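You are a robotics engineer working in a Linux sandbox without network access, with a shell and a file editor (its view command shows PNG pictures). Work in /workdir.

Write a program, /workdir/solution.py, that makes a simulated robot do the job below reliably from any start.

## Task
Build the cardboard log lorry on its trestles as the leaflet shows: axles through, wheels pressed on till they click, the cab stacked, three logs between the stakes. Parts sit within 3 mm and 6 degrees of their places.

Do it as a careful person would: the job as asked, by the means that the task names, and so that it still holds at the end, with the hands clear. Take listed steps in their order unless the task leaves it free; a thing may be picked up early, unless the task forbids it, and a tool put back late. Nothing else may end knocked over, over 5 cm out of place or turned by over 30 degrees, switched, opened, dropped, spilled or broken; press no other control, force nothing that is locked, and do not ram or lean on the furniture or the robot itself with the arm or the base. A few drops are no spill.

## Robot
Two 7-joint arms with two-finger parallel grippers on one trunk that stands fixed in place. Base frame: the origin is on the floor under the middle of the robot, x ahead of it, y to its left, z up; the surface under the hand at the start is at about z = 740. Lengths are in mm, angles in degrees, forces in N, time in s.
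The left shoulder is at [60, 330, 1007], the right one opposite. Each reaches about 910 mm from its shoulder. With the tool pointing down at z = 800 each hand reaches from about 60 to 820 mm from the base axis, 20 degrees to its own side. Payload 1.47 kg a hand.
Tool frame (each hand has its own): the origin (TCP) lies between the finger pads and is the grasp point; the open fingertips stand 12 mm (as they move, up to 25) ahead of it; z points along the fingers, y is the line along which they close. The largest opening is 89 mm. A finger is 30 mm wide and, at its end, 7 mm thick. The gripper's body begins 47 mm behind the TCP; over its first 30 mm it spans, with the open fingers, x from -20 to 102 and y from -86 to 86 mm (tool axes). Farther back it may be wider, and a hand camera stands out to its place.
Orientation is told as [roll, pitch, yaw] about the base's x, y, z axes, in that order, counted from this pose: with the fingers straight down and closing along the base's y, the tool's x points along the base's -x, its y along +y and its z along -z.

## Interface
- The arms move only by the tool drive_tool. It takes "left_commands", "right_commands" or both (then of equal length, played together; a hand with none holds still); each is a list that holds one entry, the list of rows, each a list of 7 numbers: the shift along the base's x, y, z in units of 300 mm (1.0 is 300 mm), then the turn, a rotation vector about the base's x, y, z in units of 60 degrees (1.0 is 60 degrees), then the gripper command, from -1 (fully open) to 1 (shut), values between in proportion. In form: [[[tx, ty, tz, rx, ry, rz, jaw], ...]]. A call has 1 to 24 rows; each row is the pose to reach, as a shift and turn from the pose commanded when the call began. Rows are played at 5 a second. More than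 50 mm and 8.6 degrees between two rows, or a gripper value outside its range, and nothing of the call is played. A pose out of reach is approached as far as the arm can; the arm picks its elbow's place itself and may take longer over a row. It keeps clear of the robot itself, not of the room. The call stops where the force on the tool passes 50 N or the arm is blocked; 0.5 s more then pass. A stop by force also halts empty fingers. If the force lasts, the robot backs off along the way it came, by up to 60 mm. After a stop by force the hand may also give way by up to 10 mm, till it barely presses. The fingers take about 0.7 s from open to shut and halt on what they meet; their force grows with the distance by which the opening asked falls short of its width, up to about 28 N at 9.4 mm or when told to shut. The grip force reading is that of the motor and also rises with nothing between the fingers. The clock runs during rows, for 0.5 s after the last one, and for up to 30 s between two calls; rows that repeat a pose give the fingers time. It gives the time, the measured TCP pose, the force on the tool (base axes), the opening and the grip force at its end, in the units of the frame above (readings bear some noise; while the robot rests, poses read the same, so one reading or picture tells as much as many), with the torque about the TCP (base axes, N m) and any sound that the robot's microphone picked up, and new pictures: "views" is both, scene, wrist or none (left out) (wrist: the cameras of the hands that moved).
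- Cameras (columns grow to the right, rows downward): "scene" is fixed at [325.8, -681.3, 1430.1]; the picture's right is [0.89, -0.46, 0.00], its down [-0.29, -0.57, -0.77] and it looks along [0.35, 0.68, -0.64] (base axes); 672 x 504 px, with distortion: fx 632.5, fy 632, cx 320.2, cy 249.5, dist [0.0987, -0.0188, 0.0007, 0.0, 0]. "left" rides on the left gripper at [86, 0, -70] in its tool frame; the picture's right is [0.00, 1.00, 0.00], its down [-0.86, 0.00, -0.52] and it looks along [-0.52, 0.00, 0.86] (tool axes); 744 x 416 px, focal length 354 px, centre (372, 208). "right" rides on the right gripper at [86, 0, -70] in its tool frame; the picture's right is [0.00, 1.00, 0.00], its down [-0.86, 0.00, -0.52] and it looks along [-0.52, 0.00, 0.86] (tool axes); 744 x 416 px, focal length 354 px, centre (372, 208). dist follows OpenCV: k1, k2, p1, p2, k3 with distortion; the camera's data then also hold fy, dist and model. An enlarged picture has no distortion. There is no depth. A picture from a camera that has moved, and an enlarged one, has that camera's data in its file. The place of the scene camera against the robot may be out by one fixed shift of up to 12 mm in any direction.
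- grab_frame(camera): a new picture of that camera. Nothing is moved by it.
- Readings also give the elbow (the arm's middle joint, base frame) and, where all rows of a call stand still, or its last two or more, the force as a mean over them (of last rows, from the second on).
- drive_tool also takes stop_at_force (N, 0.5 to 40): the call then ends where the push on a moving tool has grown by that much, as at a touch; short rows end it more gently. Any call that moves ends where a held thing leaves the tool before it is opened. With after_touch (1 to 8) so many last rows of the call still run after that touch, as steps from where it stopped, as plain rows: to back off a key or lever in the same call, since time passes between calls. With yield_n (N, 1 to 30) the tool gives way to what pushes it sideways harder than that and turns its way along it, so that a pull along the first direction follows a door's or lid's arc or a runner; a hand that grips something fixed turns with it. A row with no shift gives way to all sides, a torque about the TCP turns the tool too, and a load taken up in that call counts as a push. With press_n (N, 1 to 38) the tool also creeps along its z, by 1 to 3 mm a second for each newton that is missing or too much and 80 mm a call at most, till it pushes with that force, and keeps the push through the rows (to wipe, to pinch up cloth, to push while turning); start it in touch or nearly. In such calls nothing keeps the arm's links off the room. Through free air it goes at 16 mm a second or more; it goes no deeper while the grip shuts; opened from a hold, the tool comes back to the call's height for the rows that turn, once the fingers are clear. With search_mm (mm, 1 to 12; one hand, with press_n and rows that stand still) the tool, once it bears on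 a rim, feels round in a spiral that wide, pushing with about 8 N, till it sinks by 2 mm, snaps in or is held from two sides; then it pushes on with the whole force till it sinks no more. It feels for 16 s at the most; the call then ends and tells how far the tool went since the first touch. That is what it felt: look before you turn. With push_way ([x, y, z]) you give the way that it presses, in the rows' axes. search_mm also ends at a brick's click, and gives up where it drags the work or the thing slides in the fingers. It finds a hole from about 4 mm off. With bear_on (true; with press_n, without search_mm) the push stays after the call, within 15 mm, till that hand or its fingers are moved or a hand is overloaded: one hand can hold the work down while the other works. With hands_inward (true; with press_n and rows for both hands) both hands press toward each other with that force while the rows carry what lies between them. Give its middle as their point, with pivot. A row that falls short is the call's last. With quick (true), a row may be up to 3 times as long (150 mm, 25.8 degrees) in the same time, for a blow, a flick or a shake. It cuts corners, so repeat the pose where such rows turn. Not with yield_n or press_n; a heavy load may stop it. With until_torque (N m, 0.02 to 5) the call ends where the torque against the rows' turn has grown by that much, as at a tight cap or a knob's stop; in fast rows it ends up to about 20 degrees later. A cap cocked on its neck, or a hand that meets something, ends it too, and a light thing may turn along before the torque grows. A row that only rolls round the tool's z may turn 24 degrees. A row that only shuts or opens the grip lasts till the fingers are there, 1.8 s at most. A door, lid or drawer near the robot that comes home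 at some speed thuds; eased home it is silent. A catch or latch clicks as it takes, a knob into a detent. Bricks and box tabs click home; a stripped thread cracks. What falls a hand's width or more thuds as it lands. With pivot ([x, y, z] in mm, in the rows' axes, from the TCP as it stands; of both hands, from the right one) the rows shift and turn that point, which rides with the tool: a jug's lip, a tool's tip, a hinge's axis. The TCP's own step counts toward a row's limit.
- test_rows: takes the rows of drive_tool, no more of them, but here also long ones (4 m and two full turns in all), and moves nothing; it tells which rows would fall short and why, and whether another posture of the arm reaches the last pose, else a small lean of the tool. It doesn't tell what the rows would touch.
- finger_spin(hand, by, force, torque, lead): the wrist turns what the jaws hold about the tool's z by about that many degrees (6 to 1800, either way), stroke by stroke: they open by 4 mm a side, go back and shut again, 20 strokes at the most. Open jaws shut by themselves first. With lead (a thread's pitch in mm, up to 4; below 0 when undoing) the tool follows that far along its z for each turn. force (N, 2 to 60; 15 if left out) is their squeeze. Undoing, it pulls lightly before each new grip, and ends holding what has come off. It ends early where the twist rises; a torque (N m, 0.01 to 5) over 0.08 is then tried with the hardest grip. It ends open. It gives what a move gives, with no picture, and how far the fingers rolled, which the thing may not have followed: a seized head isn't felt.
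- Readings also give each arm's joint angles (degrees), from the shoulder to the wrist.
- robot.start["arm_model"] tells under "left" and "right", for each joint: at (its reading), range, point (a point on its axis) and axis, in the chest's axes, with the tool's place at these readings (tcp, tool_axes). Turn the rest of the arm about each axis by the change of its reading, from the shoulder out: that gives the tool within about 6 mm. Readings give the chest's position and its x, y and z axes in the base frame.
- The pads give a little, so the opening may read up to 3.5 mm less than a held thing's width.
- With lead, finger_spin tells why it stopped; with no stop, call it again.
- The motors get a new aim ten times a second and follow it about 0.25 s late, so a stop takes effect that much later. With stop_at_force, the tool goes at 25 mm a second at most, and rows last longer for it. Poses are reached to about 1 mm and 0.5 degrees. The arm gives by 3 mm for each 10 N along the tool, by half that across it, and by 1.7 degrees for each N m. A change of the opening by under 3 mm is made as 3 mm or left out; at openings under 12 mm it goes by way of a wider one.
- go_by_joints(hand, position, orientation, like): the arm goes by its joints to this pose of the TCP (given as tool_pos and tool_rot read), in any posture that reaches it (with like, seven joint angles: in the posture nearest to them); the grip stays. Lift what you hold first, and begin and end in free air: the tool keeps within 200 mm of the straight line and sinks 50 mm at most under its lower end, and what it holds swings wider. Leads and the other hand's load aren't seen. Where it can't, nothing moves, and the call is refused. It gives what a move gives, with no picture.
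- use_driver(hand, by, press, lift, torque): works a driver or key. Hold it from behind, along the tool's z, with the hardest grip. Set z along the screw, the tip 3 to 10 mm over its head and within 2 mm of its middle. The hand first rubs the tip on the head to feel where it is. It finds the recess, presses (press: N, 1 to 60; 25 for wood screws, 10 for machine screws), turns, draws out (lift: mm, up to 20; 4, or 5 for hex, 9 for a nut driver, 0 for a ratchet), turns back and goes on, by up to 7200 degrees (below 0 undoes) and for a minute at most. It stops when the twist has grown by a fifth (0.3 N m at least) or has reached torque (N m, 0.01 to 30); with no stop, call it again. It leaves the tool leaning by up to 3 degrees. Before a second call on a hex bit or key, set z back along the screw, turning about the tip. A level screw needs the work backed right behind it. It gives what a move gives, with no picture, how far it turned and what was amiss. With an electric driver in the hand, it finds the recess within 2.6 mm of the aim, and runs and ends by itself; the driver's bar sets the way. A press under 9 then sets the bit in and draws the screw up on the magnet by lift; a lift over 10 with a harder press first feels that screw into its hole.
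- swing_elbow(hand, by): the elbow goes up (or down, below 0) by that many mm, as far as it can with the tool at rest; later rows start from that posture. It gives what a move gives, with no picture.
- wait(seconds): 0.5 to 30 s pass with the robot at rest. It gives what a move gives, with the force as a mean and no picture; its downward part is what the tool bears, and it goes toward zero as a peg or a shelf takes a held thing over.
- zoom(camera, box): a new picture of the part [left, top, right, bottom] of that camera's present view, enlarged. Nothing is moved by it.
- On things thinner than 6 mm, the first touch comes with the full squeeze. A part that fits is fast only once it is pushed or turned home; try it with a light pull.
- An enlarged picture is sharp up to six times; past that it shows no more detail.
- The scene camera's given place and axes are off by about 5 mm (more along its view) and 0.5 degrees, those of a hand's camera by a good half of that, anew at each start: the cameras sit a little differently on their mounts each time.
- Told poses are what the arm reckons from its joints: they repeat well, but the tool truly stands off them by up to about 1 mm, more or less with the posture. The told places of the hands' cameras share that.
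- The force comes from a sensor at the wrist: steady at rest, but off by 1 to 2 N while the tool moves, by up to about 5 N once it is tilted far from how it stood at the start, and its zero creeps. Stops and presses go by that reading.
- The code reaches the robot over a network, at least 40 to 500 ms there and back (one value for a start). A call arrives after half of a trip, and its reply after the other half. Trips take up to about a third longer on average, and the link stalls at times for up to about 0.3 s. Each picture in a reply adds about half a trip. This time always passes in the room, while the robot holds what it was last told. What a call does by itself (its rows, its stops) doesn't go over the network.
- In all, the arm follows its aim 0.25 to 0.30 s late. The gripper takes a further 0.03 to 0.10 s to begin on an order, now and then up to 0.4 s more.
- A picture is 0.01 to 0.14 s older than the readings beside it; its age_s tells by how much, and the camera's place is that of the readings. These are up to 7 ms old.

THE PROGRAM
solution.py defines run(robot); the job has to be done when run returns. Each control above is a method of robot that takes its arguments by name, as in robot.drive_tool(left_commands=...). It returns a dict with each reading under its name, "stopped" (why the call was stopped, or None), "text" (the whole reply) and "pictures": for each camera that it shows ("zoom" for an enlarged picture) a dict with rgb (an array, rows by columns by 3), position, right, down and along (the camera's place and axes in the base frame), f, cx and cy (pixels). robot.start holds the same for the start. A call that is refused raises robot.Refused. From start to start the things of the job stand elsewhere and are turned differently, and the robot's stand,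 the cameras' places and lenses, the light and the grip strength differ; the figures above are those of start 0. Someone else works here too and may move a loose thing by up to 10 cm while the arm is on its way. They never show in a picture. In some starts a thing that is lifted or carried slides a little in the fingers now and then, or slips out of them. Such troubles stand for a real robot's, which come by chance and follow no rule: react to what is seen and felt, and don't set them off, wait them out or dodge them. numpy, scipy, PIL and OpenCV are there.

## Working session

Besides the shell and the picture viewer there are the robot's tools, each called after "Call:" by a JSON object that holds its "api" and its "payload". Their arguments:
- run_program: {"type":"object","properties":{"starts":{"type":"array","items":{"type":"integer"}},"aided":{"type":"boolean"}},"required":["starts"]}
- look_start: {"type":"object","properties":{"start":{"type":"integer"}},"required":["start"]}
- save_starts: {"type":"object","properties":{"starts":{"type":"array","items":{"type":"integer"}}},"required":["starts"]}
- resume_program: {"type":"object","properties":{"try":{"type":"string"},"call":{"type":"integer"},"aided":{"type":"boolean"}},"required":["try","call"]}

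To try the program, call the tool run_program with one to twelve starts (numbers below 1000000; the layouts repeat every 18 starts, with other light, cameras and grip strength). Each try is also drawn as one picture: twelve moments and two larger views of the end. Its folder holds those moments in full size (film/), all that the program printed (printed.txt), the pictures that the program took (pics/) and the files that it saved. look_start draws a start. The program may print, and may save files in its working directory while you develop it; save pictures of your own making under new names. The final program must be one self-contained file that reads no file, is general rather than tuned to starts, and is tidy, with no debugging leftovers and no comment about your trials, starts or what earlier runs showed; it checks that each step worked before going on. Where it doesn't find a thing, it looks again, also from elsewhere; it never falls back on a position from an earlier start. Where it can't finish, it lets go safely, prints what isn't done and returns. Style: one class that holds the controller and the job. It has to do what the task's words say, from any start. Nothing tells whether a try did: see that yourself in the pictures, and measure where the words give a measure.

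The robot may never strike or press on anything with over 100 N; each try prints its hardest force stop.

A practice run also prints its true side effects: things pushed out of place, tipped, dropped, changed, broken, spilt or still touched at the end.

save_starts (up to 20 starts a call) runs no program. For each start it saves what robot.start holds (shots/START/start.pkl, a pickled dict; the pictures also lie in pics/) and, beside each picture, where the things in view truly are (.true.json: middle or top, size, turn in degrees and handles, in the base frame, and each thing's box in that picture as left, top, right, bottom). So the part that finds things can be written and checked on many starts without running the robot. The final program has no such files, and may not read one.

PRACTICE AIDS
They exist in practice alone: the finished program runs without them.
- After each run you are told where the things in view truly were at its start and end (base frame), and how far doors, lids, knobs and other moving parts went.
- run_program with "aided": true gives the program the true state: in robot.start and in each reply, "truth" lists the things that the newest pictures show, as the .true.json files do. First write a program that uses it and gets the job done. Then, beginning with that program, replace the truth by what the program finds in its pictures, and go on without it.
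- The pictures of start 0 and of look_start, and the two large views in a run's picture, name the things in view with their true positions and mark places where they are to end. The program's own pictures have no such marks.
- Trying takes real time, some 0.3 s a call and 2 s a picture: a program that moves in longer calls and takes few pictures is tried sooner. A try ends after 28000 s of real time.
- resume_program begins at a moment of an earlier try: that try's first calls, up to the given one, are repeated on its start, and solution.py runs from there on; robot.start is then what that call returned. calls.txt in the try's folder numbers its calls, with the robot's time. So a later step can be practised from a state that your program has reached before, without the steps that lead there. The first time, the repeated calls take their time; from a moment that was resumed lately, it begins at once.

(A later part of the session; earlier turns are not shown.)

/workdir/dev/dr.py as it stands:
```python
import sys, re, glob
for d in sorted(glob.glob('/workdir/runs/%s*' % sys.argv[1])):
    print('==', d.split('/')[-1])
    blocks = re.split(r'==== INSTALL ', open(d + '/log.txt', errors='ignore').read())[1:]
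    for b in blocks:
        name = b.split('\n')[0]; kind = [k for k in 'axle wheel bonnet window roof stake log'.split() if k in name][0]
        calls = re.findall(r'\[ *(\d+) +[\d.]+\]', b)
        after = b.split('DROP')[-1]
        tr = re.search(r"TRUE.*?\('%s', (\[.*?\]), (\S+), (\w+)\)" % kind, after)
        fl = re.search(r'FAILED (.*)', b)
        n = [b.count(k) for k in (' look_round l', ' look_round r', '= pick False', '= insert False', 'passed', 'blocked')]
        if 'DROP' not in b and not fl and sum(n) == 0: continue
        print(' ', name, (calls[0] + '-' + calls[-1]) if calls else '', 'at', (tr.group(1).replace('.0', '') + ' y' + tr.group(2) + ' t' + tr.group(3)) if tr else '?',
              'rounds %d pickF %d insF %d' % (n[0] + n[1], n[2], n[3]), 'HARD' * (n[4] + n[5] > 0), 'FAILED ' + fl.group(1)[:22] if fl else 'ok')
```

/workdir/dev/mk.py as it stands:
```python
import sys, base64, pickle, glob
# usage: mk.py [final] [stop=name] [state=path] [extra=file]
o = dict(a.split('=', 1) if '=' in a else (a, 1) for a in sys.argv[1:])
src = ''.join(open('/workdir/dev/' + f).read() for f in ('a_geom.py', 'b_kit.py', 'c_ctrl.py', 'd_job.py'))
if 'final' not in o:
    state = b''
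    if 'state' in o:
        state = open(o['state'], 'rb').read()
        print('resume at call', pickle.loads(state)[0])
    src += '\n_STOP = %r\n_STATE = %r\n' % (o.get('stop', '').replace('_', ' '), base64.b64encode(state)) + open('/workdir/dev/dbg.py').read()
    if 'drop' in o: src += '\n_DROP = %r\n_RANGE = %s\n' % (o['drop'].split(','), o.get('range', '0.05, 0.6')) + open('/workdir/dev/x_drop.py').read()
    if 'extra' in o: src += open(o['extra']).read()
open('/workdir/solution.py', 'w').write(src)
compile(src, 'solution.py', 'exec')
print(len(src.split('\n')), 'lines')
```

Call:
{"api": "run_program", "payload": {"starts": [3,7,11,17], "aided": true}}

```text
start 3: the program ran to its end; ended at 849 s after 551 calls; force stops 0; side effects: none; picture: runs/026_start3/film.png
truly, at the start (base frame, mm): wheel axle middle [509.0, 147.0, 770.0], turned -93.0 degrees; wheel axle middle [584.0, 147.0, 770.0], turned -93.0 degrees; bonnet middle [552.0, -144.0, 759.0], turned 59.0 degrees; window block middle [610.0, -270.0, 758.0], turned 113.0 degrees; cab roof middle [419.0, -325.0, 760.0], turned -90.0 degrees; stake middle [437.0, -180.0, 773.0], turned -90.0 degrees; stake middle [437.0, -224.0, 773.0], turned -90.0 degrees; stake middle [393.0, -180.0, 773.0], turned -90.0 degrees; stake middle [393.0, -224.0, 773.0], turned -90.0 degrees; log middle [417.0, 245.0, 761.0], turned -90.0 degrees; log middle [417.0, 180.0, 761.0], turned -90.0 degrees; log middle [417.0, 115.0, 761.0], turned -90.0 degrees; wheel middle [509.0, -214.0, 770.0], turned 158.0 degrees; wheel middle [584.0, -214.0, 770.0], turned 158.0 degrees; lorry chassis middle [514.0, -55.0, 803.0], turned -90.0 degrees; lorry board middle [489.0, -55.0, 763.0], turned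 -90.0 degrees
truly, at the end (base frame, mm): wheel axle middle [576.0, -54.0, 771.0], turned 0.0 degrees; wheel axle middle [452.0, -55.0, 771.0], turned -180.0 degrees; bonnet middle [450.0, -54.0, 804.0], turned -90.0 degrees; window block middle [462.0, -54.0, 825.0], turned 90.0 degrees; cab roof middle [462.0, -54.0, 839.0], turned -90.0 degrees; stake middle [518.0, -30.0, 807.0], turned -147.0 degrees; stake middle [369.0, -186.0, 759.0], turned -68.0 degrees; log middle [417.0, 245.0, 761.0], turned -90.0 degrees; log middle [417.0, 180.0, 761.0], turned -90.0 degrees; log middle [417.0, 115.0, 761.0], turned -90.0 degrees; wheel middle [576.0, -94.0, 771.0], turned -180.0 degrees; lorry chassis middle [514.0, -54.0, 803.0], turned -90.0 degrees; lorry board middle [489.0, -55.0, 763.0], turned -90.0 degrees
Stopped: row 1 steps farther than a row can; nothing moved
Not done: stake 2, stake 3, stake 4, log 1, log 2, log 3

start 7: the program ran to its end; ended at 2152 s after 1002 calls; force stops 0; side effects: none; picture: runs/026_start7/film.png
truly, at the start (base frame, mm): wheel axle middle [559.0, 247.0, 770.0], turned -93.0 degrees; wheel axle middle [634.0, 247.0, 770.0], turned -93.0 degrees; bonnet middle [596.0, -179.0, 759.0], turned 159.0 degrees; window block middle [639.0, -62.0, 758.0], turned -169.0 degrees; cab roof middle [469.0, -225.0, 760.0], turned -90.0 degrees; stake middle [487.0, -80.0, 773.0], turned -90.0 degrees; stake middle [487.0, -124.0, 773.0], turned -90.0 degrees; stake middle [443.0, -80.0, 773.0], turned -90.0 degrees; stake middle [443.0, -124.0, 773.0], turned -90.0 degrees; log middle [467.0, 345.0, 761.0], turned -90.0 degrees; log middle [467.0, 280.0, 761.0], turned -90.0 degrees; log middle [467.0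, 215.0, 761.0], turned -90.0 degrees; wheel middle [559.0, -114.0, 770.0], turned 145.0 degrees; wheel middle [634.0, -114.0, 770.0], turned 145.0 degrees; lorry chassis middle [564.0, 45.0, 803.0], turned -90.0 degrees; lorry board middle [539.0, 45.0, 763.0], turned -90.0 degrees
truly, at the end (base frame, mm): wheel axle middle [626.0, 44.0, 771.0], turned 0.0 degrees; wheel axle middle [502.0, 45.0, 771.0], turned 180.0 degrees; bonnet middle [500.0, 45.0, 804.0], turned -90.0 degrees; window block middle [511.0, 45.0, 825.0], turned 90.0 degrees; cab roof middle [512.0, 45.0, 839.0], turned -89.0 degrees; stake middle [636.0, 68.0, 807.0], turned -45.0 degrees; stake middle [568.0, 19.0, 807.0], turned -120.0 degrees; stake middle [568.0, 69.0, 807.0], turned -149.0 degrees; stake middle [636.0, 20.0, 807.0], turned -169.0 degrees; log middle [602.0, 43.0, 820.0], turned -90.0 degrees; log middle [602.0, 53.0, 802.0], turned -90.0 degrees; log middle [602.0, 33.0, 802.0], turned -90.0 degrees; wheel middle [502.0, 5.0, 771.0], turned 0.0 degrees; wheel middle [625.0, 5.0, 771.0], turned 180.0 degrees; lorry chassis middle [564.0, 45.0, 803.0], turned -90.0 degrees; lorry board middle [539.0, 45.0, 763.0], turned -90.0 degrees
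The lorry is built.

start 11: the program ran to its end; ended at 1905 s after 1010 calls; force stops 0; side effects: none; picture: runs/026_start11/film.png
truly, at the start (base frame, mm): wheel axle middle [559.0, 197.0, 770.0], turned -93.0 degrees; wheel axle middle [634.0, 197.0, 770.0], turned -93.0 degrees; bonnet middle [638.0, -238.0, 759.0], turned -52.0 degrees; window block middle [539.0, -275.0, 758.0], turned -90.0 degrees; cab roof middle [469.0, -275.0, 760.0], turned -90.0 degrees; stake middle [487.0, -130.0, 773.0], turned -90.0 degrees; stake middle [487.0, -174.0, 773.0], turned -90.0 degrees; stake middle [443.0, -130.0, 773.0], turned -90.0 degrees; stake middle [443.0, -174.0, 773.0], turned -90.0 degrees; log middle [467.0, 295.0, 761.0], turned -90.0 degrees; log middle [467.0, 230.0, 761.0], turned -90.0 degrees; log middle [467.0, 165.0, 761.0], turned -90.0 degrees; wheel middle [559.0, -164.0, 770.0], turned 134.0 degrees; wheel middle [634.0, -164.0, 770.0], turned 134.0 degrees; lorry chassis middle [564.0, -5.0, 803.0], turned -90.0 degrees; lorry board middle [539.0, -5.0, 763.0], turned -90.0 degrees
truly, at the end (base frame, mm): wheel axle middle [625.0, -5.0, 770.0], turned 180.0 degrees; bonnet middle [499.0, -5.0, 804.0], turned -90.0 degrees; window block middle [512.0, -5.0, 825.0], turned -90.0 degrees; cab roof middle [512.0, -5.0, 839.0], turned -90.0 degrees; stake middle [567.0, -30.0, 807.0], turned 0.0 degrees; stake middle [635.0, -30.0, 807.0], turned -150.0 degrees; stake middle [567.0, 19.0, 807.0], turned -81.0 degrees; stake middle [635.0, 19.0, 807.0], turned -77.0 degrees; log middle [602.0, 4.0, 802.0], turned -90.0 degrees; log middle [602.0, -7.0, 819.0], turned -90.0 degrees; log middle [602.0,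 -17.0, 802.0], turned -90.0 degrees; wheel middle [625.0, -44.0, 770.0], turned 0.0 degrees; lorry chassis middle [563.0, -5.0, 803.0], turned -90.0 degrees; lorry board middle [539.0, -5.0, 763.0], turned -90.0 degrees
Not done: roof

start 17: the program ran to its end; ended at 1551 s after 879 calls; force stops 0; side effects: none; picture: runs/026_start17/film.png
truly, at the start (base frame, mm): wheel axle middle [609.0, 147.0, 770.0], turned -90.0 degrees; wheel axle middle [684.0, 147.0, 770.0], turned -90.0 degrees; bonnet middle [650.0, -276.0, 759.0], turned -5.0 degrees; window block middle [452.0, -365.0, 758.0], turned -179.0 degrees; cab roof middle [519.0, -325.0, 760.0], turned -90.0 degrees; stake middle [537.0, -180.0, 773.0], turned -90.0 degrees; stake middle [537.0, -224.0, 773.0], turned -90.0 degrees; stake middle [493.0, -180.0, 773.0], turned -90.0 degrees; stake middle [493.0, -224.0, 773.0], turned -90.0 degrees; log middle [517.0, 245.0, 761.0], turned -90.0 degrees; log middle [517.0, 180.0, 761.0], turned -90.0 degrees; log middle [517.0, 115.0, 761.0], turned -90.0 degrees; wheel middle [609.0, -214.0, 770.0], turned 61.0 degrees; wheel middle [684.0, -214.0, 770.0], turned 61.0 degrees; lorry chassis middle [614.0, -55.0, 803.0], turned -90.0 degrees; lorry board middle [589.0, -55.0, 763.0], turned -90.0 degrees
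truly, at the end (base frame, mm): wheel axle middle [676.0, -55.0, 771.0], turned 0.0 degrees; wheel axle middle [552.0, -55.0, 771.0], turned -180.0 degrees; bonnet middle [550.0, -54.0, 804.0], turned -90.0 degrees; window block middle [562.0, -54.0, 825.0], turned -90.0 degrees; cab roof middle [562.0, -54.0, 839.0], turned -90.0 degrees; stake middle [618.0, -30.0, 807.0], turned -112.0 degrees; stake middle [686.0, -30.0, 807.0], turned -79.0 degrees; stake middle [686.0, -78.0, 807.0], turned 166.0 degrees; stake middle [618.0, -80.0, 807.0], turned -28.0 degrees; log middle [652.0, -46.0, 802.0], turned -89.0 degrees; log middle [652.0, -66.0, 802.0], turned -89.0 degrees; log middle [652.0, -56.0, 820.0], turned -87.0 degrees; wheel middle [676.0, -94.0, 771.0], turned 0.0 degrees; wheel middle [552.0, -94.0, 771.0], turned -180.0 degrees; lorry chassis middle [614.0, -54.0, 803.0], turned -90.0 degrees; lorry board middle [589.0, -55.0, 763.0], turned -90.0 degrees
The lorry is built.
```

```bash
cd /workdir/dev && python dr.py 026 | grep -v "rounds [24] pickF 0 insF 1  ok"; echo; grep -a -B4 "REFUSED" ../runs/026_start3/log.txt | cut -c1-190 | tail -8; echo; grep -a -A200 "INSTALL roof" ../runs/026_start11/log.txt | grep -a "DROP\|TRUE\|find \|offset\|check\|take_off\|give_up\|pick \|insert\|INSTALL\|fit#.*roof\|plan_aside" | cut -c1-170 | head -30
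```

```text
== 026_start11
  front axle 22-97 at [81, 169, 22] y178.0 t90 rounds 6 pickF 1 insF 1  ok
  roof 400-509 at [-70, -270, 12] y-91.0 t0 rounds 14 pickF 0 insF 2  FAILED no roof was found
  stake 3 629-705 at [-14, -54, 25] y0.0 t0 rounds 6 pickF 1 insF 1  ok
  stake 4 705-817 at [18, -84, 25] y-148.0 t0 rounds 12 pickF 2 insF 1  ok
== 026_start17
  front axle 20-85 at [94, 203, 22] y87.0 t90 rounds 4 pickF 1 insF 1  ok
== 026_start3
  stake 2 537-551 at ? rounds 0 pickF 0 insF 0  ok
== 026_start7
  stake 1 482-570 at [-49, -70, 25] y-145.0 t0 rounds 8 pickF 2 insF 1  ok
  stake 2 570-653 at [-52, -126, 25] y-85.0 t0 rounds 8 pickF 2 insF 1  ok
  stake 4 714-806 at [-59, -173, 15] y-129.0 t90 rounds 10 pickF 1 insF 1  ok

[ 544  832.1] = pick True cpu 0.3
[ 544  832.1] insert right stake 2
[ 545  834.1]   >R14 [ -86.16 -116.36  138.49] y110 l0 err [-72.41 -56.42   0.98] F [ 0.4  0.5 -0.1] w 0.0 g 22.6 j 69 -15 -44 105  stopped in row 7 (right hand): the held thing left the too
[ 545  834.1]   DROP stake [ -85.74 -117.31  102.76] 14 28
[ 546  834.1]   REFUSED drive_tool row 1 steps farther than a row can; nothing moved

[ 400  653.0] ==== INSTALL roof
[ 403  662.9] pick roof[ -69.7 -269.8    8.3] plan(right 0.7 w44 room 7.3 pick y-90 l2 put y-90 l0)
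[ 406  664.5]   fit#54 roof at [ -69.65 -269.95    8.33] d [ 0.07 -0.18 -0.  ] r [ 1.05 -0.49  0.23] q 1.00 n 118
[ 410  671.3] = pick True cpu 0.2
[ 410  671.3] insert right roof
[ 411  672.7]   DROP roof [ -69.46 -270.39   49.03] 2 34
[ 414  678.4] = insert False cpu 0.2
[ 414  678.4] give_up right roof
[ 416  681.9]   check right roof
[ 420  681.9]     fit#56 roof at [-27.58  -1.22 109.2 ] d [-0.44 -1.45  0.26] r [ 0.29  0.08 -0.05] q 0.08 n 19
[ 431  702.5]     fit#62 roof at [-26.97   1.26  87.81] d [0.13 1.13 0.49] r [-0.28  0.02 -0.54] q 0.12 n 58
[ 431  702.5] = give_up False cpu 2.5
[ 441  721.5]   TRUE ['roof'] [('roof', [-70.0, -270.0, 12.0], -91.0, 0)]
[ 441  721.5]   find roof 4.2s [([-69.7, -269.7, 8.2], -1.0, 1.7)]
[ 441  721.5] pick roof[ -69.7 -269.7    8.2] plan(right 0.6 w44 room 7.5 pick y89 l2 put y90 l0)
[ 444  728.4]   fit#63 roof at [ -70.01 -270.21    8.48] d [-0.34 -0.54  0.31] r [ 1.08 -0.32  0.04] q 1.00 n 118
[ 448  735.7] = pick True cpu 0.3
[ 448  735.7] insert right roof
[ 449  739.2] = insert False cpu 0.2
[ 449  739.2] give_up right roof
[ 451  741.9]   check right roof
[ 454  741.9]     fit#69 roof at [-27.4    2.41 106.62] d [0.31 1.06 0.11] r [-0.14 -0.02 -0.19] q 0.14 n 16
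[ 465  762.0]     fit#71 roof at [-28.56  -0.65  90.02] d [-1.42 -0.68 -0.16] r [-0.76 -0.49 -1.27] q 0.20 n 94
[ 465  762.0] = give_up False cpu 2.2
[ 477  783.4]   TRUE ['roof'] [('roof', [-31.0, 0.0, 98.0], -91.0, 22)]
[ 477  783.4]   find roof 15.8s []
[ 487  817.5]   TRUE ['roof'] [('roof', [-31.0, 0.0, 98.0], -91.0, 22)]
[ 487  817.5]   find roof 11.5s []
[ 497  849.8]   TRUE ['roof'] [('roof', [-28.0, -0.0, 98.0], -91.0, 22)]
[ 497  849.8]   find roof 14.2s []
```

```bash
cd /workdir/dev; ls; wc -l a_geom.py b_kit.py c_ctrl.py d_job.py dbg.py mk.py; ls ../runs | tail -8
```

```text
a_geom.py
b_ctrl.py
b_kit.py
c_ctrl.py
d_job.py
data.py
dbg.py
dr.py
e1.py
e10.py
e11.py
e12.py
e13.py
e14.py
e15.py
e16.py
e17.py
e18.py
e19.py
e2.py
e20.py
e21.py
e22.py
e3.py
e4.py
e5.py
e6.py
e7.py
e8.py
e9.py
ed.py
ev.sh
lg.sh
lib0.py
m.jpg
meas.py
mk.py
mont.py
old_a_geom.py
old_b_ctrl.py
old_c_ctrl.py
old_d_job.py
pl.sh
rg.sh
sc.py
sl.py
sv.py
t_col.py
t_f2.py
t_f3.py
t_find.py
t_grid.py
t_h2.py
t_h3.py
t_h4.py
t_h5.py
t_h6.py
t_h7.py
t_h8.py
t_h9.py
t_held.py
t_jaw.py
t_l.py
t_loc.py
t_mid.py
t_p2.py
t_plan.py
t_wheel.py
vis0.py
x1.py
x2.py
x20.py
x3.py
x4.py
x_drop.py
  690 a_geom.py
  107 b_kit.py
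  401 c_ctrl.py
  477 d_job.py
  148 dbg.py
   15 mk.py
 1838 total
024_start9
025_start14
025_start40
025_start42
026_start11
026_start17
026_start3
026_start7
```

```bash
cd /workdir/dev; cat d_job.py
```

```text
    # ------------------------------------------------------------------------------------------ planning

    def stance(self, hand, part, frame, grasp, opening, way, near):
        """The cheapest way to have the part at that pose in this grasp: cost, the tool's pose, its least gap.

        Loose cab blocks in the way count for less than other things, since they can be set aside.
        """
        movable = [other for other in self.loose("bonnet", "window") if other is not part]
        fixed = self.obstacles(part, *movable)
        soft = [solid for other in movable for solid in part_boxes(other.kind, other.pose)]
        cloud = skin(hand_boxes(np.eye(4), opening))
        best = (np.inf, None, -np.inf)
        for same in symmetries(part.kind):
            tool = level(part.kind, frame) @ same @ grasp
            cost = (0.03 * angle(tool[:3, 2], -Z) + 0.15 * abs(90 - angle(tool[:3, 1], Z))
                    + 0.01 * abs(self.wrist(hand, tool)[0] - self.wrist(hand, near)[0])
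                    + 0.1 * max(abs(self.wrist(hand, tool)[0] - 180) - 135, 0)
                    + 25 * sum(norm(skew[:3, 3]) < 6 and norm(turn_of(skew)) < 15 for skew in inv(tool) @ self.balked))
            if cost < best[0] and self.reaches(hand, tool) and abs(tool[2, 1]) < 0.7:
                back = self.way_up(tool) if way is None else way
                points = np.vstack([apply(tool, cloud) + k * back for k in (0, 8, 20)])
                room = gaps(points, fixed)
                cost += np.sum(0.2 * np.maximum(7 - room, 0) + 25 * np.maximum(0.6 - room, 0))
                cost += np.sum(np.clip(2 * (7 - gaps(points, soft)), 0, 14))
                if cost < best[0]:
                    best = (cost, tool, room.min())
        return best

    @staticmethod
    def way_up(tool):
        """The steepest way along which open fingers leave what lies between them."""
        return unit(Z - tool[:3, 1] * tool[2, 1])

    def plan(self, hand, part, goal, way):
        """The best grasp with which the hand can both take the part and hold it at the goal."""
        best = SimpleNamespace(cost=np.inf)
        for grasp, width, cost in grasps(part.kind):
            if cost < best.cost:
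                pick = self.stance(hand, part, part.pose, grasp, width + 9, None, self.tool(hand))
                if cost + pick[0] < best.cost:
                    put = self.stance(hand, part, goal, grasp, width + 3, way, pick[1])
                    if cost + pick[0] + put[0] < best.cost:
                        best = SimpleNamespace(cost=cost + pick[0] + put[0], hand=hand, grasp=grasp, width=width,
                                               goal=goal, pick=pick[1], put=put[1], room=pick[2])
        return best

    def seat_pose(self, seat):
        """Where the seat now is; a wheel's seat is on its axle."""
        if seat.kind == "wheel":
            return seat.axle.part.pose @ pose(-2 * WHEEL_Y * Y) @ HALF_TURN
        return self.chassis.pose @ seat.pose

    def way_of(self, seat):
        return self.chassis.pose[:3, :3] @ seat.way

    def hand_at(self, frame):
        return "left" if frame[1, 3] > 0 else "right"

    def work_zones(self, without=None):
        """The room that axles and wheels need, where they lie and on their way to the chassis."""
        zones = [box(level(part.kind, part.pose), (-34, -34, -25), (34, 34, 25))
                 for part in self.loose("wheel", "axle") if part is not without]
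        for seat in self.seats:
            if seat.part is None and seat.kind in ("wheel", "axle"):
                zones.append(box(self.chassis.pose @ seat.pose, (-32, 0, -25), (32, seat.mouth + 45, 25)))
        return zones

    def free_spot(self, part, hand):
        """A clear place on the hand's side of the mat, and the poses in which the part may be laid there."""
        rest, _ = resting_poses(part.kind)[part.kind in ("roof", "stake")]
        spots = lattice(np.arange(-110, 111, 10), SIDE[hand] * np.arange(-60, 311, 10), [20])
        room = np.minimum(distances(spots, self.things(part) + self.holders), distances(spots, self.work_zones(part)) + 12)
        spot = spots[np.argmax(np.minimum(room, 66) - 0.01 * norm(spots - part.pose[:3, 3]))]
        yaws = {"axle": [0], "wheel": [180], "log": [90]}.get(part.kind, (0, 90, 180, 270))
        return [pose(spot * [1, 1, 0], yaw * Z) @ pose(-centre_of(part.kind) * [1, 1, 0]) @ rest for yaw in yaws]

    # ------------------------------------------------------------------------------------------ handling

    def pick(self, part, plan):
        """Take the part as planned. Tells whether the hand now holds it."""
        hand, up = plan.hand, self.way_up(plan.pick)
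        part.pose = plan.pick @ inv(plan.grasp)
        self.gap[hand] = WIDE_OPEN if part.kind in BLOCKS else plan.width + 24
        if not self.travel(hand, moved(plan.pick, (62 - min(plan.pick[2, 3], 35)) * up + 15 * Z), [plan.pick]):
            return False
        if not self.refit(self.close_ups([self.look(hand)], part), part, (3, 3, 0.4, 0.5, 0.5, 3)):
            self.doubted.append(part.pose[:3, 3])
            self.forget(part)
            return False
        tool = part.pose @ plan.grasp
        self.gap[hand] = plan.width + 9
        self.handled.add(part.kind)
        self.steer(hand, moved(tool, 24 * up))
        if not self.steer(hand, tool, pace=5, stop_at_force=TOUCH):
            self.balked = np.append(self.balked, [tool], axis=0)
            self.back_off(hand, 40 * up)
            self.forget(part)
            return False
        astray = inv(tool) @ self.tool(hand)                           # closing, the pads take out the rest of it
        grasp = plan.grasp @ pose(astray[:3, 3] * [1, 0, 1], turn_of(astray) * Y)
        self.grip(hand, max(plan.width - SQUEEZE[part.kind], 0))
        force, opening = self.reply[hand + "_grasp_force"], self.opening(hand)
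        self.load[hand], part.state = SimpleNamespace(part=part, grasp=grasp, force=force, opening=opening,
                                                      width=plan.width), "held"
        if force < 3 or not 0.4 * plan.width < opening < plan.width + 2:
            self.balked = np.append(self.balked, [tool], axis=0)
            self.lose(hand)
            return False
        gripped = self.aimed(hand)
        if not self.move(hand, moved(gripped, self.way_out(part)), pace=4, stop_at_force=FIRM) and self.holds(hand):
            self.move(hand, gripped, pace=3, stop_at_force=TOUCH)
            self.let_go(hand, "loose")
            self.back_off(hand, 45 * Z)
            return False
        return True

    def way_out(self, part):
        """The shift that frees a part: back along a seat's way in if it lies in one, or else up."""
        for seat in self.seats:
            astray, way = (part.pose - self.chassis.pose @ seat.pose)[:3, 3], self.way_of(seat)
            if seat.kind == part.kind and norm(np.cross(astray, way)) < 6 and -10 < astray @ way < seat.mouth + 2:
                return (seat.mouth + 10 - astray @ way) * way
        return 18 * Z

    def let_go(self, hand, state):
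        load, self.load[hand] = self.load[hand], None
        load.part.pose, load.part.state = self.tool(hand) @ inv(load.grasp), state
        self.grip(hand, load.width + (3 if load.width > 12 else 8))

    def lose(self, hand):
        """Give up a load that is not in the fingers as it should be, and draw the hand back."""
        part = self.load[hand].part
        self.let_go(hand, "loose")
        self.forget(part)
        self.back_off(hand, 45 * Z)

    def lay_down(self, hand, goal):
        """Set the load down on the mat. Tells whether it got there."""
        load = self.load[hand]
        _, tool, room = self.stance(hand, load.part, goal, load.grasp, load.width + 3, None, self.tool(hand))
        if room < 0 or not self.travel(hand, moved(tool, 50 * Z), [tool]):
            return False
        self.move(hand, moved(tool, 16 * Z), pace=5, stop_at_force=TOUCH)
        self.steer(hand, moved(tool, 0.3 * Z), pace=4, stop_at_force=TOUCH)
        if (self.tool(hand) - tool)[2, 3] > 3:
            self.back_off(hand, 30 * Z)
            return False
        self.let_go(hand, "loose")
        self.back_off(hand, 15 * Z, 30 * Z)
        return True

    def put_back(self, hand):
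        """Be rid of the load: lay it where it was found, or on a free spot, or else on whatever is below it."""
        part = self.load[hand].part
        for goal in [part.home] + self.free_spot(part, hand):
            if self.holds(hand) and self.lay_down(hand, goal):
                return
        if self.holds(hand):
            self.move(hand, moved(self.aimed(hand), -self.aimed(hand)[2, 3] * Z), pace=5, stop_at_force=TOUCH)
        self.lose(hand)

    def plan_aside(self, part):
        """The best plan to move a part to a free spot."""
        side = {"axle": "left", "wheel": "right"}.get(part.kind, self.hand_at(part.pose))
        goals = self.free_spot(part, side)
        for hand in (side, OTHER[side]):
            best = min((self.plan(hand, part, goal, None) for goal in goals), key=lambda plan: plan.cost)
            if np.isfinite(best.cost):
                break
        return best

    def set_aside(self, part, plan):
        """Move a part to a free spot as planned. Tells whether that went well."""
        if not (np.isfinite(plan.cost) and self.pick(part, plan)):
            return False
        part.home = plan.goal
        self.put_back(plan.hand)
        return any(part is other for other in self.parts)

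    def in_the_way(self, part, seat, plan):
        """A loose block that hinders this plan, if there is one."""
        needed = hand_boxes(plan.pick, plan.width + 9) + (self.work_zones() if seat.kind in ("wheel", "axle") else [])
        for other in self.loose("bonnet", "window"):
            if other is not part and gaps(skin(part_boxes(other.kind, other.pose)), needed).min() < 1.5:
                return other
        return None

    def way_in(self, hand, seat):
        """The tool's pose at which the load is let go, and the one from which it starts in."""
        load, way = self.load[hand], self.way_of(seat)
        for short in seat.shorts:
            _, tool, room = self.stance(hand, load.part, moved(self.seat_pose(seat), short * way), load.grasp,
                                        load.width + 3, way, self.tool(hand))
            if room > 0.4:
                return tool, moved(tool, (seat.mouth + HOVER - short) * way)
        return None, None

    def hover(self, hand, ready, way, tool):
        """Bring the load to the pose from which it goes in along `way` till the tool is at `tool`."""
        if norm((ready - self.tool(hand))[:3, 3]) < 15:
            return True
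        if way[2] > 0.5:
            return self.travel(hand, ready, [tool])
        if not self.travel(hand, moved(ready, 40 * Z), [tool]):
            return False
        if not self.move(hand, ready, pace=5, stop_at_force=TOUCH):
            self.back_off(hand, 45 * Z)
            return False
        return True

    def insert(self, hand, seat):
        """Bring the load to its seat, sight it in, slide it home and let go. Tells whether all of that went well."""
        load, helper = self.load[hand], OTHER[hand]
        part, way, vain = load.part, self.way_of(seat), []
        for _ in range(4):
            near, peg = self.tool(helper), np.zeros((0, 3))
            if seat.kind == "wheel":
                axle = seat.axle.part
                axle.pose = self.seat_pose(seat.axle) @ pose(-WHEEL_Y * Y, -AXLE_SAG * X) @ pose(WHEEL_Y * Y)
                near, peg = pusher(axle.pose), apply(axle.pose, [(0, k - AXLE_TIP, 3.5) for k in (0, 8)])
            tool, ready = self.way_in(hand, seat)
            if tool is None or not self.hover(hand, ready, way, tool):
                return False
            post = self.vantage(helper, part.kind, ready @ inv(load.grasp), [ready, tool], near, peg, vain)
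            if post is not None:
                self.gap[helper] = WIDE_OPEN
                self.travel(helper, post)
            if not (self.hover(hand, ready, way, tool) and self.holds(hand)):
                return False
            views = self.measure(hand)
            if views is None:
                vain.append(self.tool(helper))
                continue
            if seat.kind == "wheel":
                self.refit([self.zoom(view, peg, 12) for view in views], axle, (0.4, 2, 0.3, 0.2, 0.01, 0.3))
                self.brace(helper, axle.pose, 0.5)
            tool, ready = self.way_in(hand, seat)
            if tool is None or not self.hover(hand, ready, way, tool):
                return False
            entered = self.slide_in(hand, tool, way, norm((ready - tool)[:3, 3]) - HOVER, seat.lead)
            if entered and (seat.kind != "log" or self.sits_firm(hand, tool)):
                self.let_go(hand, "fitted")
                short = (part.pose - self.seat_pose(seat))[:3, 3] @ way
                part.pose = moved(self.seat_pose(seat), short * way * (way[2] < 0.5))
                self.leave(hand, way)
                return True
            if not self.holds(hand):
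                return False
            self.move(hand, moved(self.aimed(hand), ((ready - self.aimed(hand))[:3, 3] @ way) * way), pace=5)
            if seat.kind == "wheel":
                self.push_axle(helper, seat.axle)
        return False

    def give_up(self, hand, seat):
        """End an insertion that failed. Tells whether the part slipped out of the fingers into its seat's way."""
        part, way = self.load[hand].part, self.way_of(seat)
        astray = (self.tool(hand) @ inv(self.load[hand].grasp) - self.seat_pose(seat))[:3, 3]
        if self.holds(hand) or norm(np.cross(astray, way)) > 15:
            self.put_back(hand)
            return False
        self.let_go(hand, "fitted")
        self.leave(hand, way)
        seat.part = part
        if self.check(hand, seat) is None:
            self.forget(part)
            seat.part = None
        return seat.part is not None

    def leave(self, hand, way):
        """Draw the open fingers back from a part that came in along that way."""
        self.back_off(hand, *([12 * way, 14 * (way + Z)] if way[2] < 0.5 else [16 * way, 26 * way]))

    def sits_firm(self, hand, tool):
        """Look whether the load has come down with the tool to that pose, sitting in the fingers as it was last seen."""
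        load = self.load[hand]
        expected = self.tool(hand) @ inv(load.grasp)
        if (self.tool(hand) - tool)[2, 3] > 3 or not self.holds(hand) or self.measure(hand) is None:
            return False
        return norm(np.cross(Z, (load.part.pose - expected)[:3, 3])) < 1.5

    def slide_in(self, hand, tool, way, depth, lead):
        """Steer the load up to the mouth, `depth` before the tool's last pose, and slide it in as far as it goes lightly.

        Tells whether it got in by `lead` at least; within that stretch, a part that meets a rim is tried a little aside.
        """
        lags = []
        for before in (9, 6, 3):
            aim = moved(tool, np.mean(lags or [self.lag(hand)], axis=0))
            if not self.move(hand, moved(aim, (depth + before) * way), pace=5, stop_at_force=TOUCH):
                return False
            lags.append(self.lag(hand))
        rest, start = self.force(hand), depth + 3
        for distance, turn in PECKS:
            aside = distance * apply(pose(turn=turn * way), unit(np.cross(X, way)))
            aim = moved(tool, np.mean(lags[-3:], axis=0) + np.maximum(aside, (-9, -9, -1)))     # a tyre just clears the mat
            going = self.move(hand, moved(aim, start * way), moved(aim, max(depth - lead, 0) * way), pace=1.5, stop_at_force=FIRM)
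            if going and (self.force(hand) - rest) @ way < 1.2:
                self.move(hand, aim, pace=4, stop_at_force=FIRM)
                return self.holds(hand)
            start = (self.tool(hand) - tool)[:3, 3] @ way + 5
            self.move(hand, moved(aim, start * way), pace=4)
            lags = lags * going + [self.lag(hand) + GIVE * (self.force(hand) - rest)]          # a stop resets the aim
            if not self.holds(hand):
                break
        return False

    def brace(self, hand, hub, gap):
        """Bring the shut fingers to that gap from a wheel's outer face."""
        tool, out = pusher(hub), hub[:3, 1]
        self.gap[hand] = 0
        if norm((tool - self.tool(hand))[:3, 3]) > 12:
            self.travel(hand, moved(tool, 14 * out + 35 * Z), [tool])
            self.move(hand, moved(tool, 10 * out), pace=5, stop_at_force=TOUCH)
        return self.steer(hand, moved(tool, gap * out), pace=3, stop_at_force=TOUCH)

    def push_axle(self, hand, seat):
        """Push an axle the rest of its way with the shut fingers."""
        self.brace(hand, seat.part.pose, 2)
        seat.part.pose = self.seat_pose(seat)
        out = seat.part.pose[:3, 1]
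        self.steer(hand, pusher(moved(seat.part.pose, 0.4 * out)), pace=3, stop_at_force=FIRM)
        self.back_off(hand, 10 * out, 20 * Z + 10 * out)

    def press_wheel(self, hand, seat):
        """Press the wheel on between both hands, evenly and a little harder each time. Tells whether it clicked.

        Arms that bear on something also push across, so each step takes that out again.
        """
        axle, helper, edge = seat.axle.part, OTHER[hand], 15 * X + fingertip(0) * Z
        self.brace(helper, axle.pose, 0.3)
        self.brace(hand, seat.part.pose, 1)
        axis = axle.pose[:3, 1]
        inward, across = {hand: axis, helper: -axis}, np.eye(3) - np.outer(axis, axis)
        rest, start = ({each: read(each) for each in SIDE} for read in (self.force, self.aimed))
        hubs, clicks = {each: apply(self.tool(each), edge) for each in SIDE}, self.clicks
        for _ in range(36):
            force = {each: self.force(each) - rest[each] for each in SIDE}
            push = {each: -force[each] @ inward[each] for each in SIDE}
            if self.clicks > clicks or max(push.values()) > HARDEST_PRESS:
                break
            paths = {}
            for each in SIDE:
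                ahead = 3.0 if min(push.values()) > 1.5 else 1.5 * (push[each] < 1.5) * (1 if each == hand else 0.3)
                step = (across @ (0.7 * (hubs[each] - apply(self.tool(each), edge)) + GIVE * force[each])
                        + inward[each] * (ahead + 0.5 * (push[OTHER[each]] - push[each])))
                paths[each] = [moved(self.aimed(each), share * step) for share in (0.5, 1)]
            if not self.drive(paths):
                break
        eased = {each: moved(start[each], inward[each] * (inward[each] @ (self.tool(each) - start[each])[:3, 3])) for each in SIDE}
        self.drive({each: [moved(eased[each], share * (self.aimed(each) - eased[each])[:3, 3]) for share in np.linspace(1, 0, 7)]
                    + [moved(eased[each], -k * inward[each] + max(k - 10, 0) * 2 * Z) for k in (4, 10, 16, 22)]
                    for each in SIDE})
        if self.clicks > clicks:
            axle.pose = self.seat_pose(seat.axle)
        seat.part.pose = self.seat_pose(seat)
        return self.clicks > clicks

    # ------------------------------------------------------------------------------------------ the job

    def in_place(self, seat, views):
        """Whether the views show the seat's part in its place; None if they don't show it at all."""
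        part, goal = seat.part, self.chassis.pose @ seat.pose
        if not self.refit(views, part, (2, 2, 1, 1, 1, 1)):
            return None
        distance, turn = offset(seat.kind, part.pose, goal)
        if seat.kind in ("axle", "wheel"):
            part.pose = goal @ pose(apply(inv(goal), part.pose[:3, 3]) * Y)
        return distance < 2.8 and turn < 5.5

    def check(self, hand, seat):
        """Look whether the seat's part sits in its place; in doubt look again from all round, and along its way in."""
        views = [self.look(each) for each in SIDE]
        self.refit_chassis(views)
        if self.in_place(seat, self.close_ups(views, seat.part)):
            return True
        views = self.look_round(hand, self.seat_pose(seat)[:3, 3])
        if not self.refit_chassis(views):
            raise RuntimeError("the chassis no longer sits on its trestles")
        goal, shifts = self.seat_pose(seat), np.arange(0, seat.mouth + 1)[:, None] * self.way_of(seat)
        scores = likeness(views, seat.kind, goal, shifts, 1.5, self.things(seat.part))[0] - 0.005 * norm(shifts)
        seat.part.pose = moved(goal, shifts[scores.argmax()])
        return self.in_place(seat, views)

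    def secure(self, hand, seat):
        """Push the part home if its kind needs that. Tells whether it then sits right; None if it is gone."""
        for _ in range(2 if seat.kind in ("axle", "wheel") else 1):
            if seat.kind == "wheel" and self.press_wheel(hand, seat):
                return True
            if seat.kind == "axle":
                self.push_axle(hand, seat)
            verdict = self.check(hand, seat)
            if verdict is None or (verdict and seat.kind != "wheel"):
                return verdict
        return False

    def take_off(self, seat):
        """Take a part that sits badly off the lorry and lay it back. Tells whether it came off."""
        part = seat.part
        part.state, hand = "loose", self.hand_at(part.home)
        plan = self.plan(hand, part, part.home, None)
        if np.isfinite(plan.cost) and plan.room > -0.5 and self.pick(part, plan):
            self.put_back(hand)
            if seat.kind == "wheel":                                   # it may click with its other face inward
                part.pose = part.home = part.pose @ HALF_TURN
        elif any(part is other for other in self.parts):
            part.state = "fitted"
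            return False
        return True

    def choose(self, seat):
        """The loose part that is best fitted to the seat, and the plan for it."""
        way = self.way_of(seat)
        goal = moved(self.seat_pose(seat), seat.shorts[-1] * way)
        options = []
        for part in self.loose(seat.kind):
            first = self.hand_at(goal if way[2] < 0.5 else part.pose)
            plan = self.plan(first, part, goal, way)
            if plan.cost > AWKWARD and way[2] > 0.5:
                plan = min(plan, self.plan(OTHER[first], part, goal, way), key=lambda plan: plan.cost)
            options.append((plan.cost + 0.01 * norm((part.pose - goal)[:3, 3]), part, plan))
        if not options:
            raise RuntimeError(f"no {seat.kind} was found")
        return min(options, key=lambda option: option[0])[1:]

    def install(self, seat):
        """Fetch a part and fit it to the seat; look round and start over when that goes wrong."""
        trouble_at = self.seat_pose(seat)[:3, 3] if not self.loose(seat.kind) else None
        for _ in range(10):
            for hand in SIDE:
                if self.winding(hand) > 60:
                    self.park(hand)
            if trouble_at is not None:
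                self.search(seat.kind, trouble_at)
            part, plan = self.choose(seat)
            trouble_at = part.pose[:3, 3]
            hindrance = self.in_the_way(part, seat, plan) if np.isfinite(plan.cost) else None
            if hindrance:
                trouble_at = None if self.set_aside(hindrance, self.plan_aside(hindrance)) else hindrance.pose[:3, 3]
            elif plan.cost > AWKWARD and (aside := self.plan_aside(part)).cost < plan.cost - 20:
                trouble_at = None if self.set_aside(part, aside) else trouble_at
            elif not np.isfinite(plan.cost):
                self.doubted.append(trouble_at)
                self.forget(part)
            elif self.pick(part, plan):
                hand = plan.hand
                inserted, trouble_at = self.insert(hand, seat), (trouble_at + self.tool(hand)[:3, 3]) / 2
                if not inserted and not self.give_up(hand, seat):
                    continue
                seat.part = part
                seat.done = self.secure(hand, seat)
                if seat.done is None:
                    self.forget(part)
                elif seat.done or not self.take_off(seat):
                    return
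                seat.part = None
        raise RuntimeError(f"the {seat.name} could not be fitted")

    def build(self):
        try:
            if self.chassis is None:
                self.survey()
            for seat in self.seats:
                if seat.part is None:
                    self.install(seat)
        except (RuntimeError, self.robot.Refused) as trouble:
            print("Stopped:", trouble)
        for hand in SIDE:
            if self.load[hand]:
                self.put_back(hand)
            self.park(hand)
        undone = [seat.name for seat in self.seats if not seat.done]
        print("Not done: " + ", ".join(undone) if undone else "The lorry is built.")


def run(robot):
    LorryBuilder(robot).build()
```

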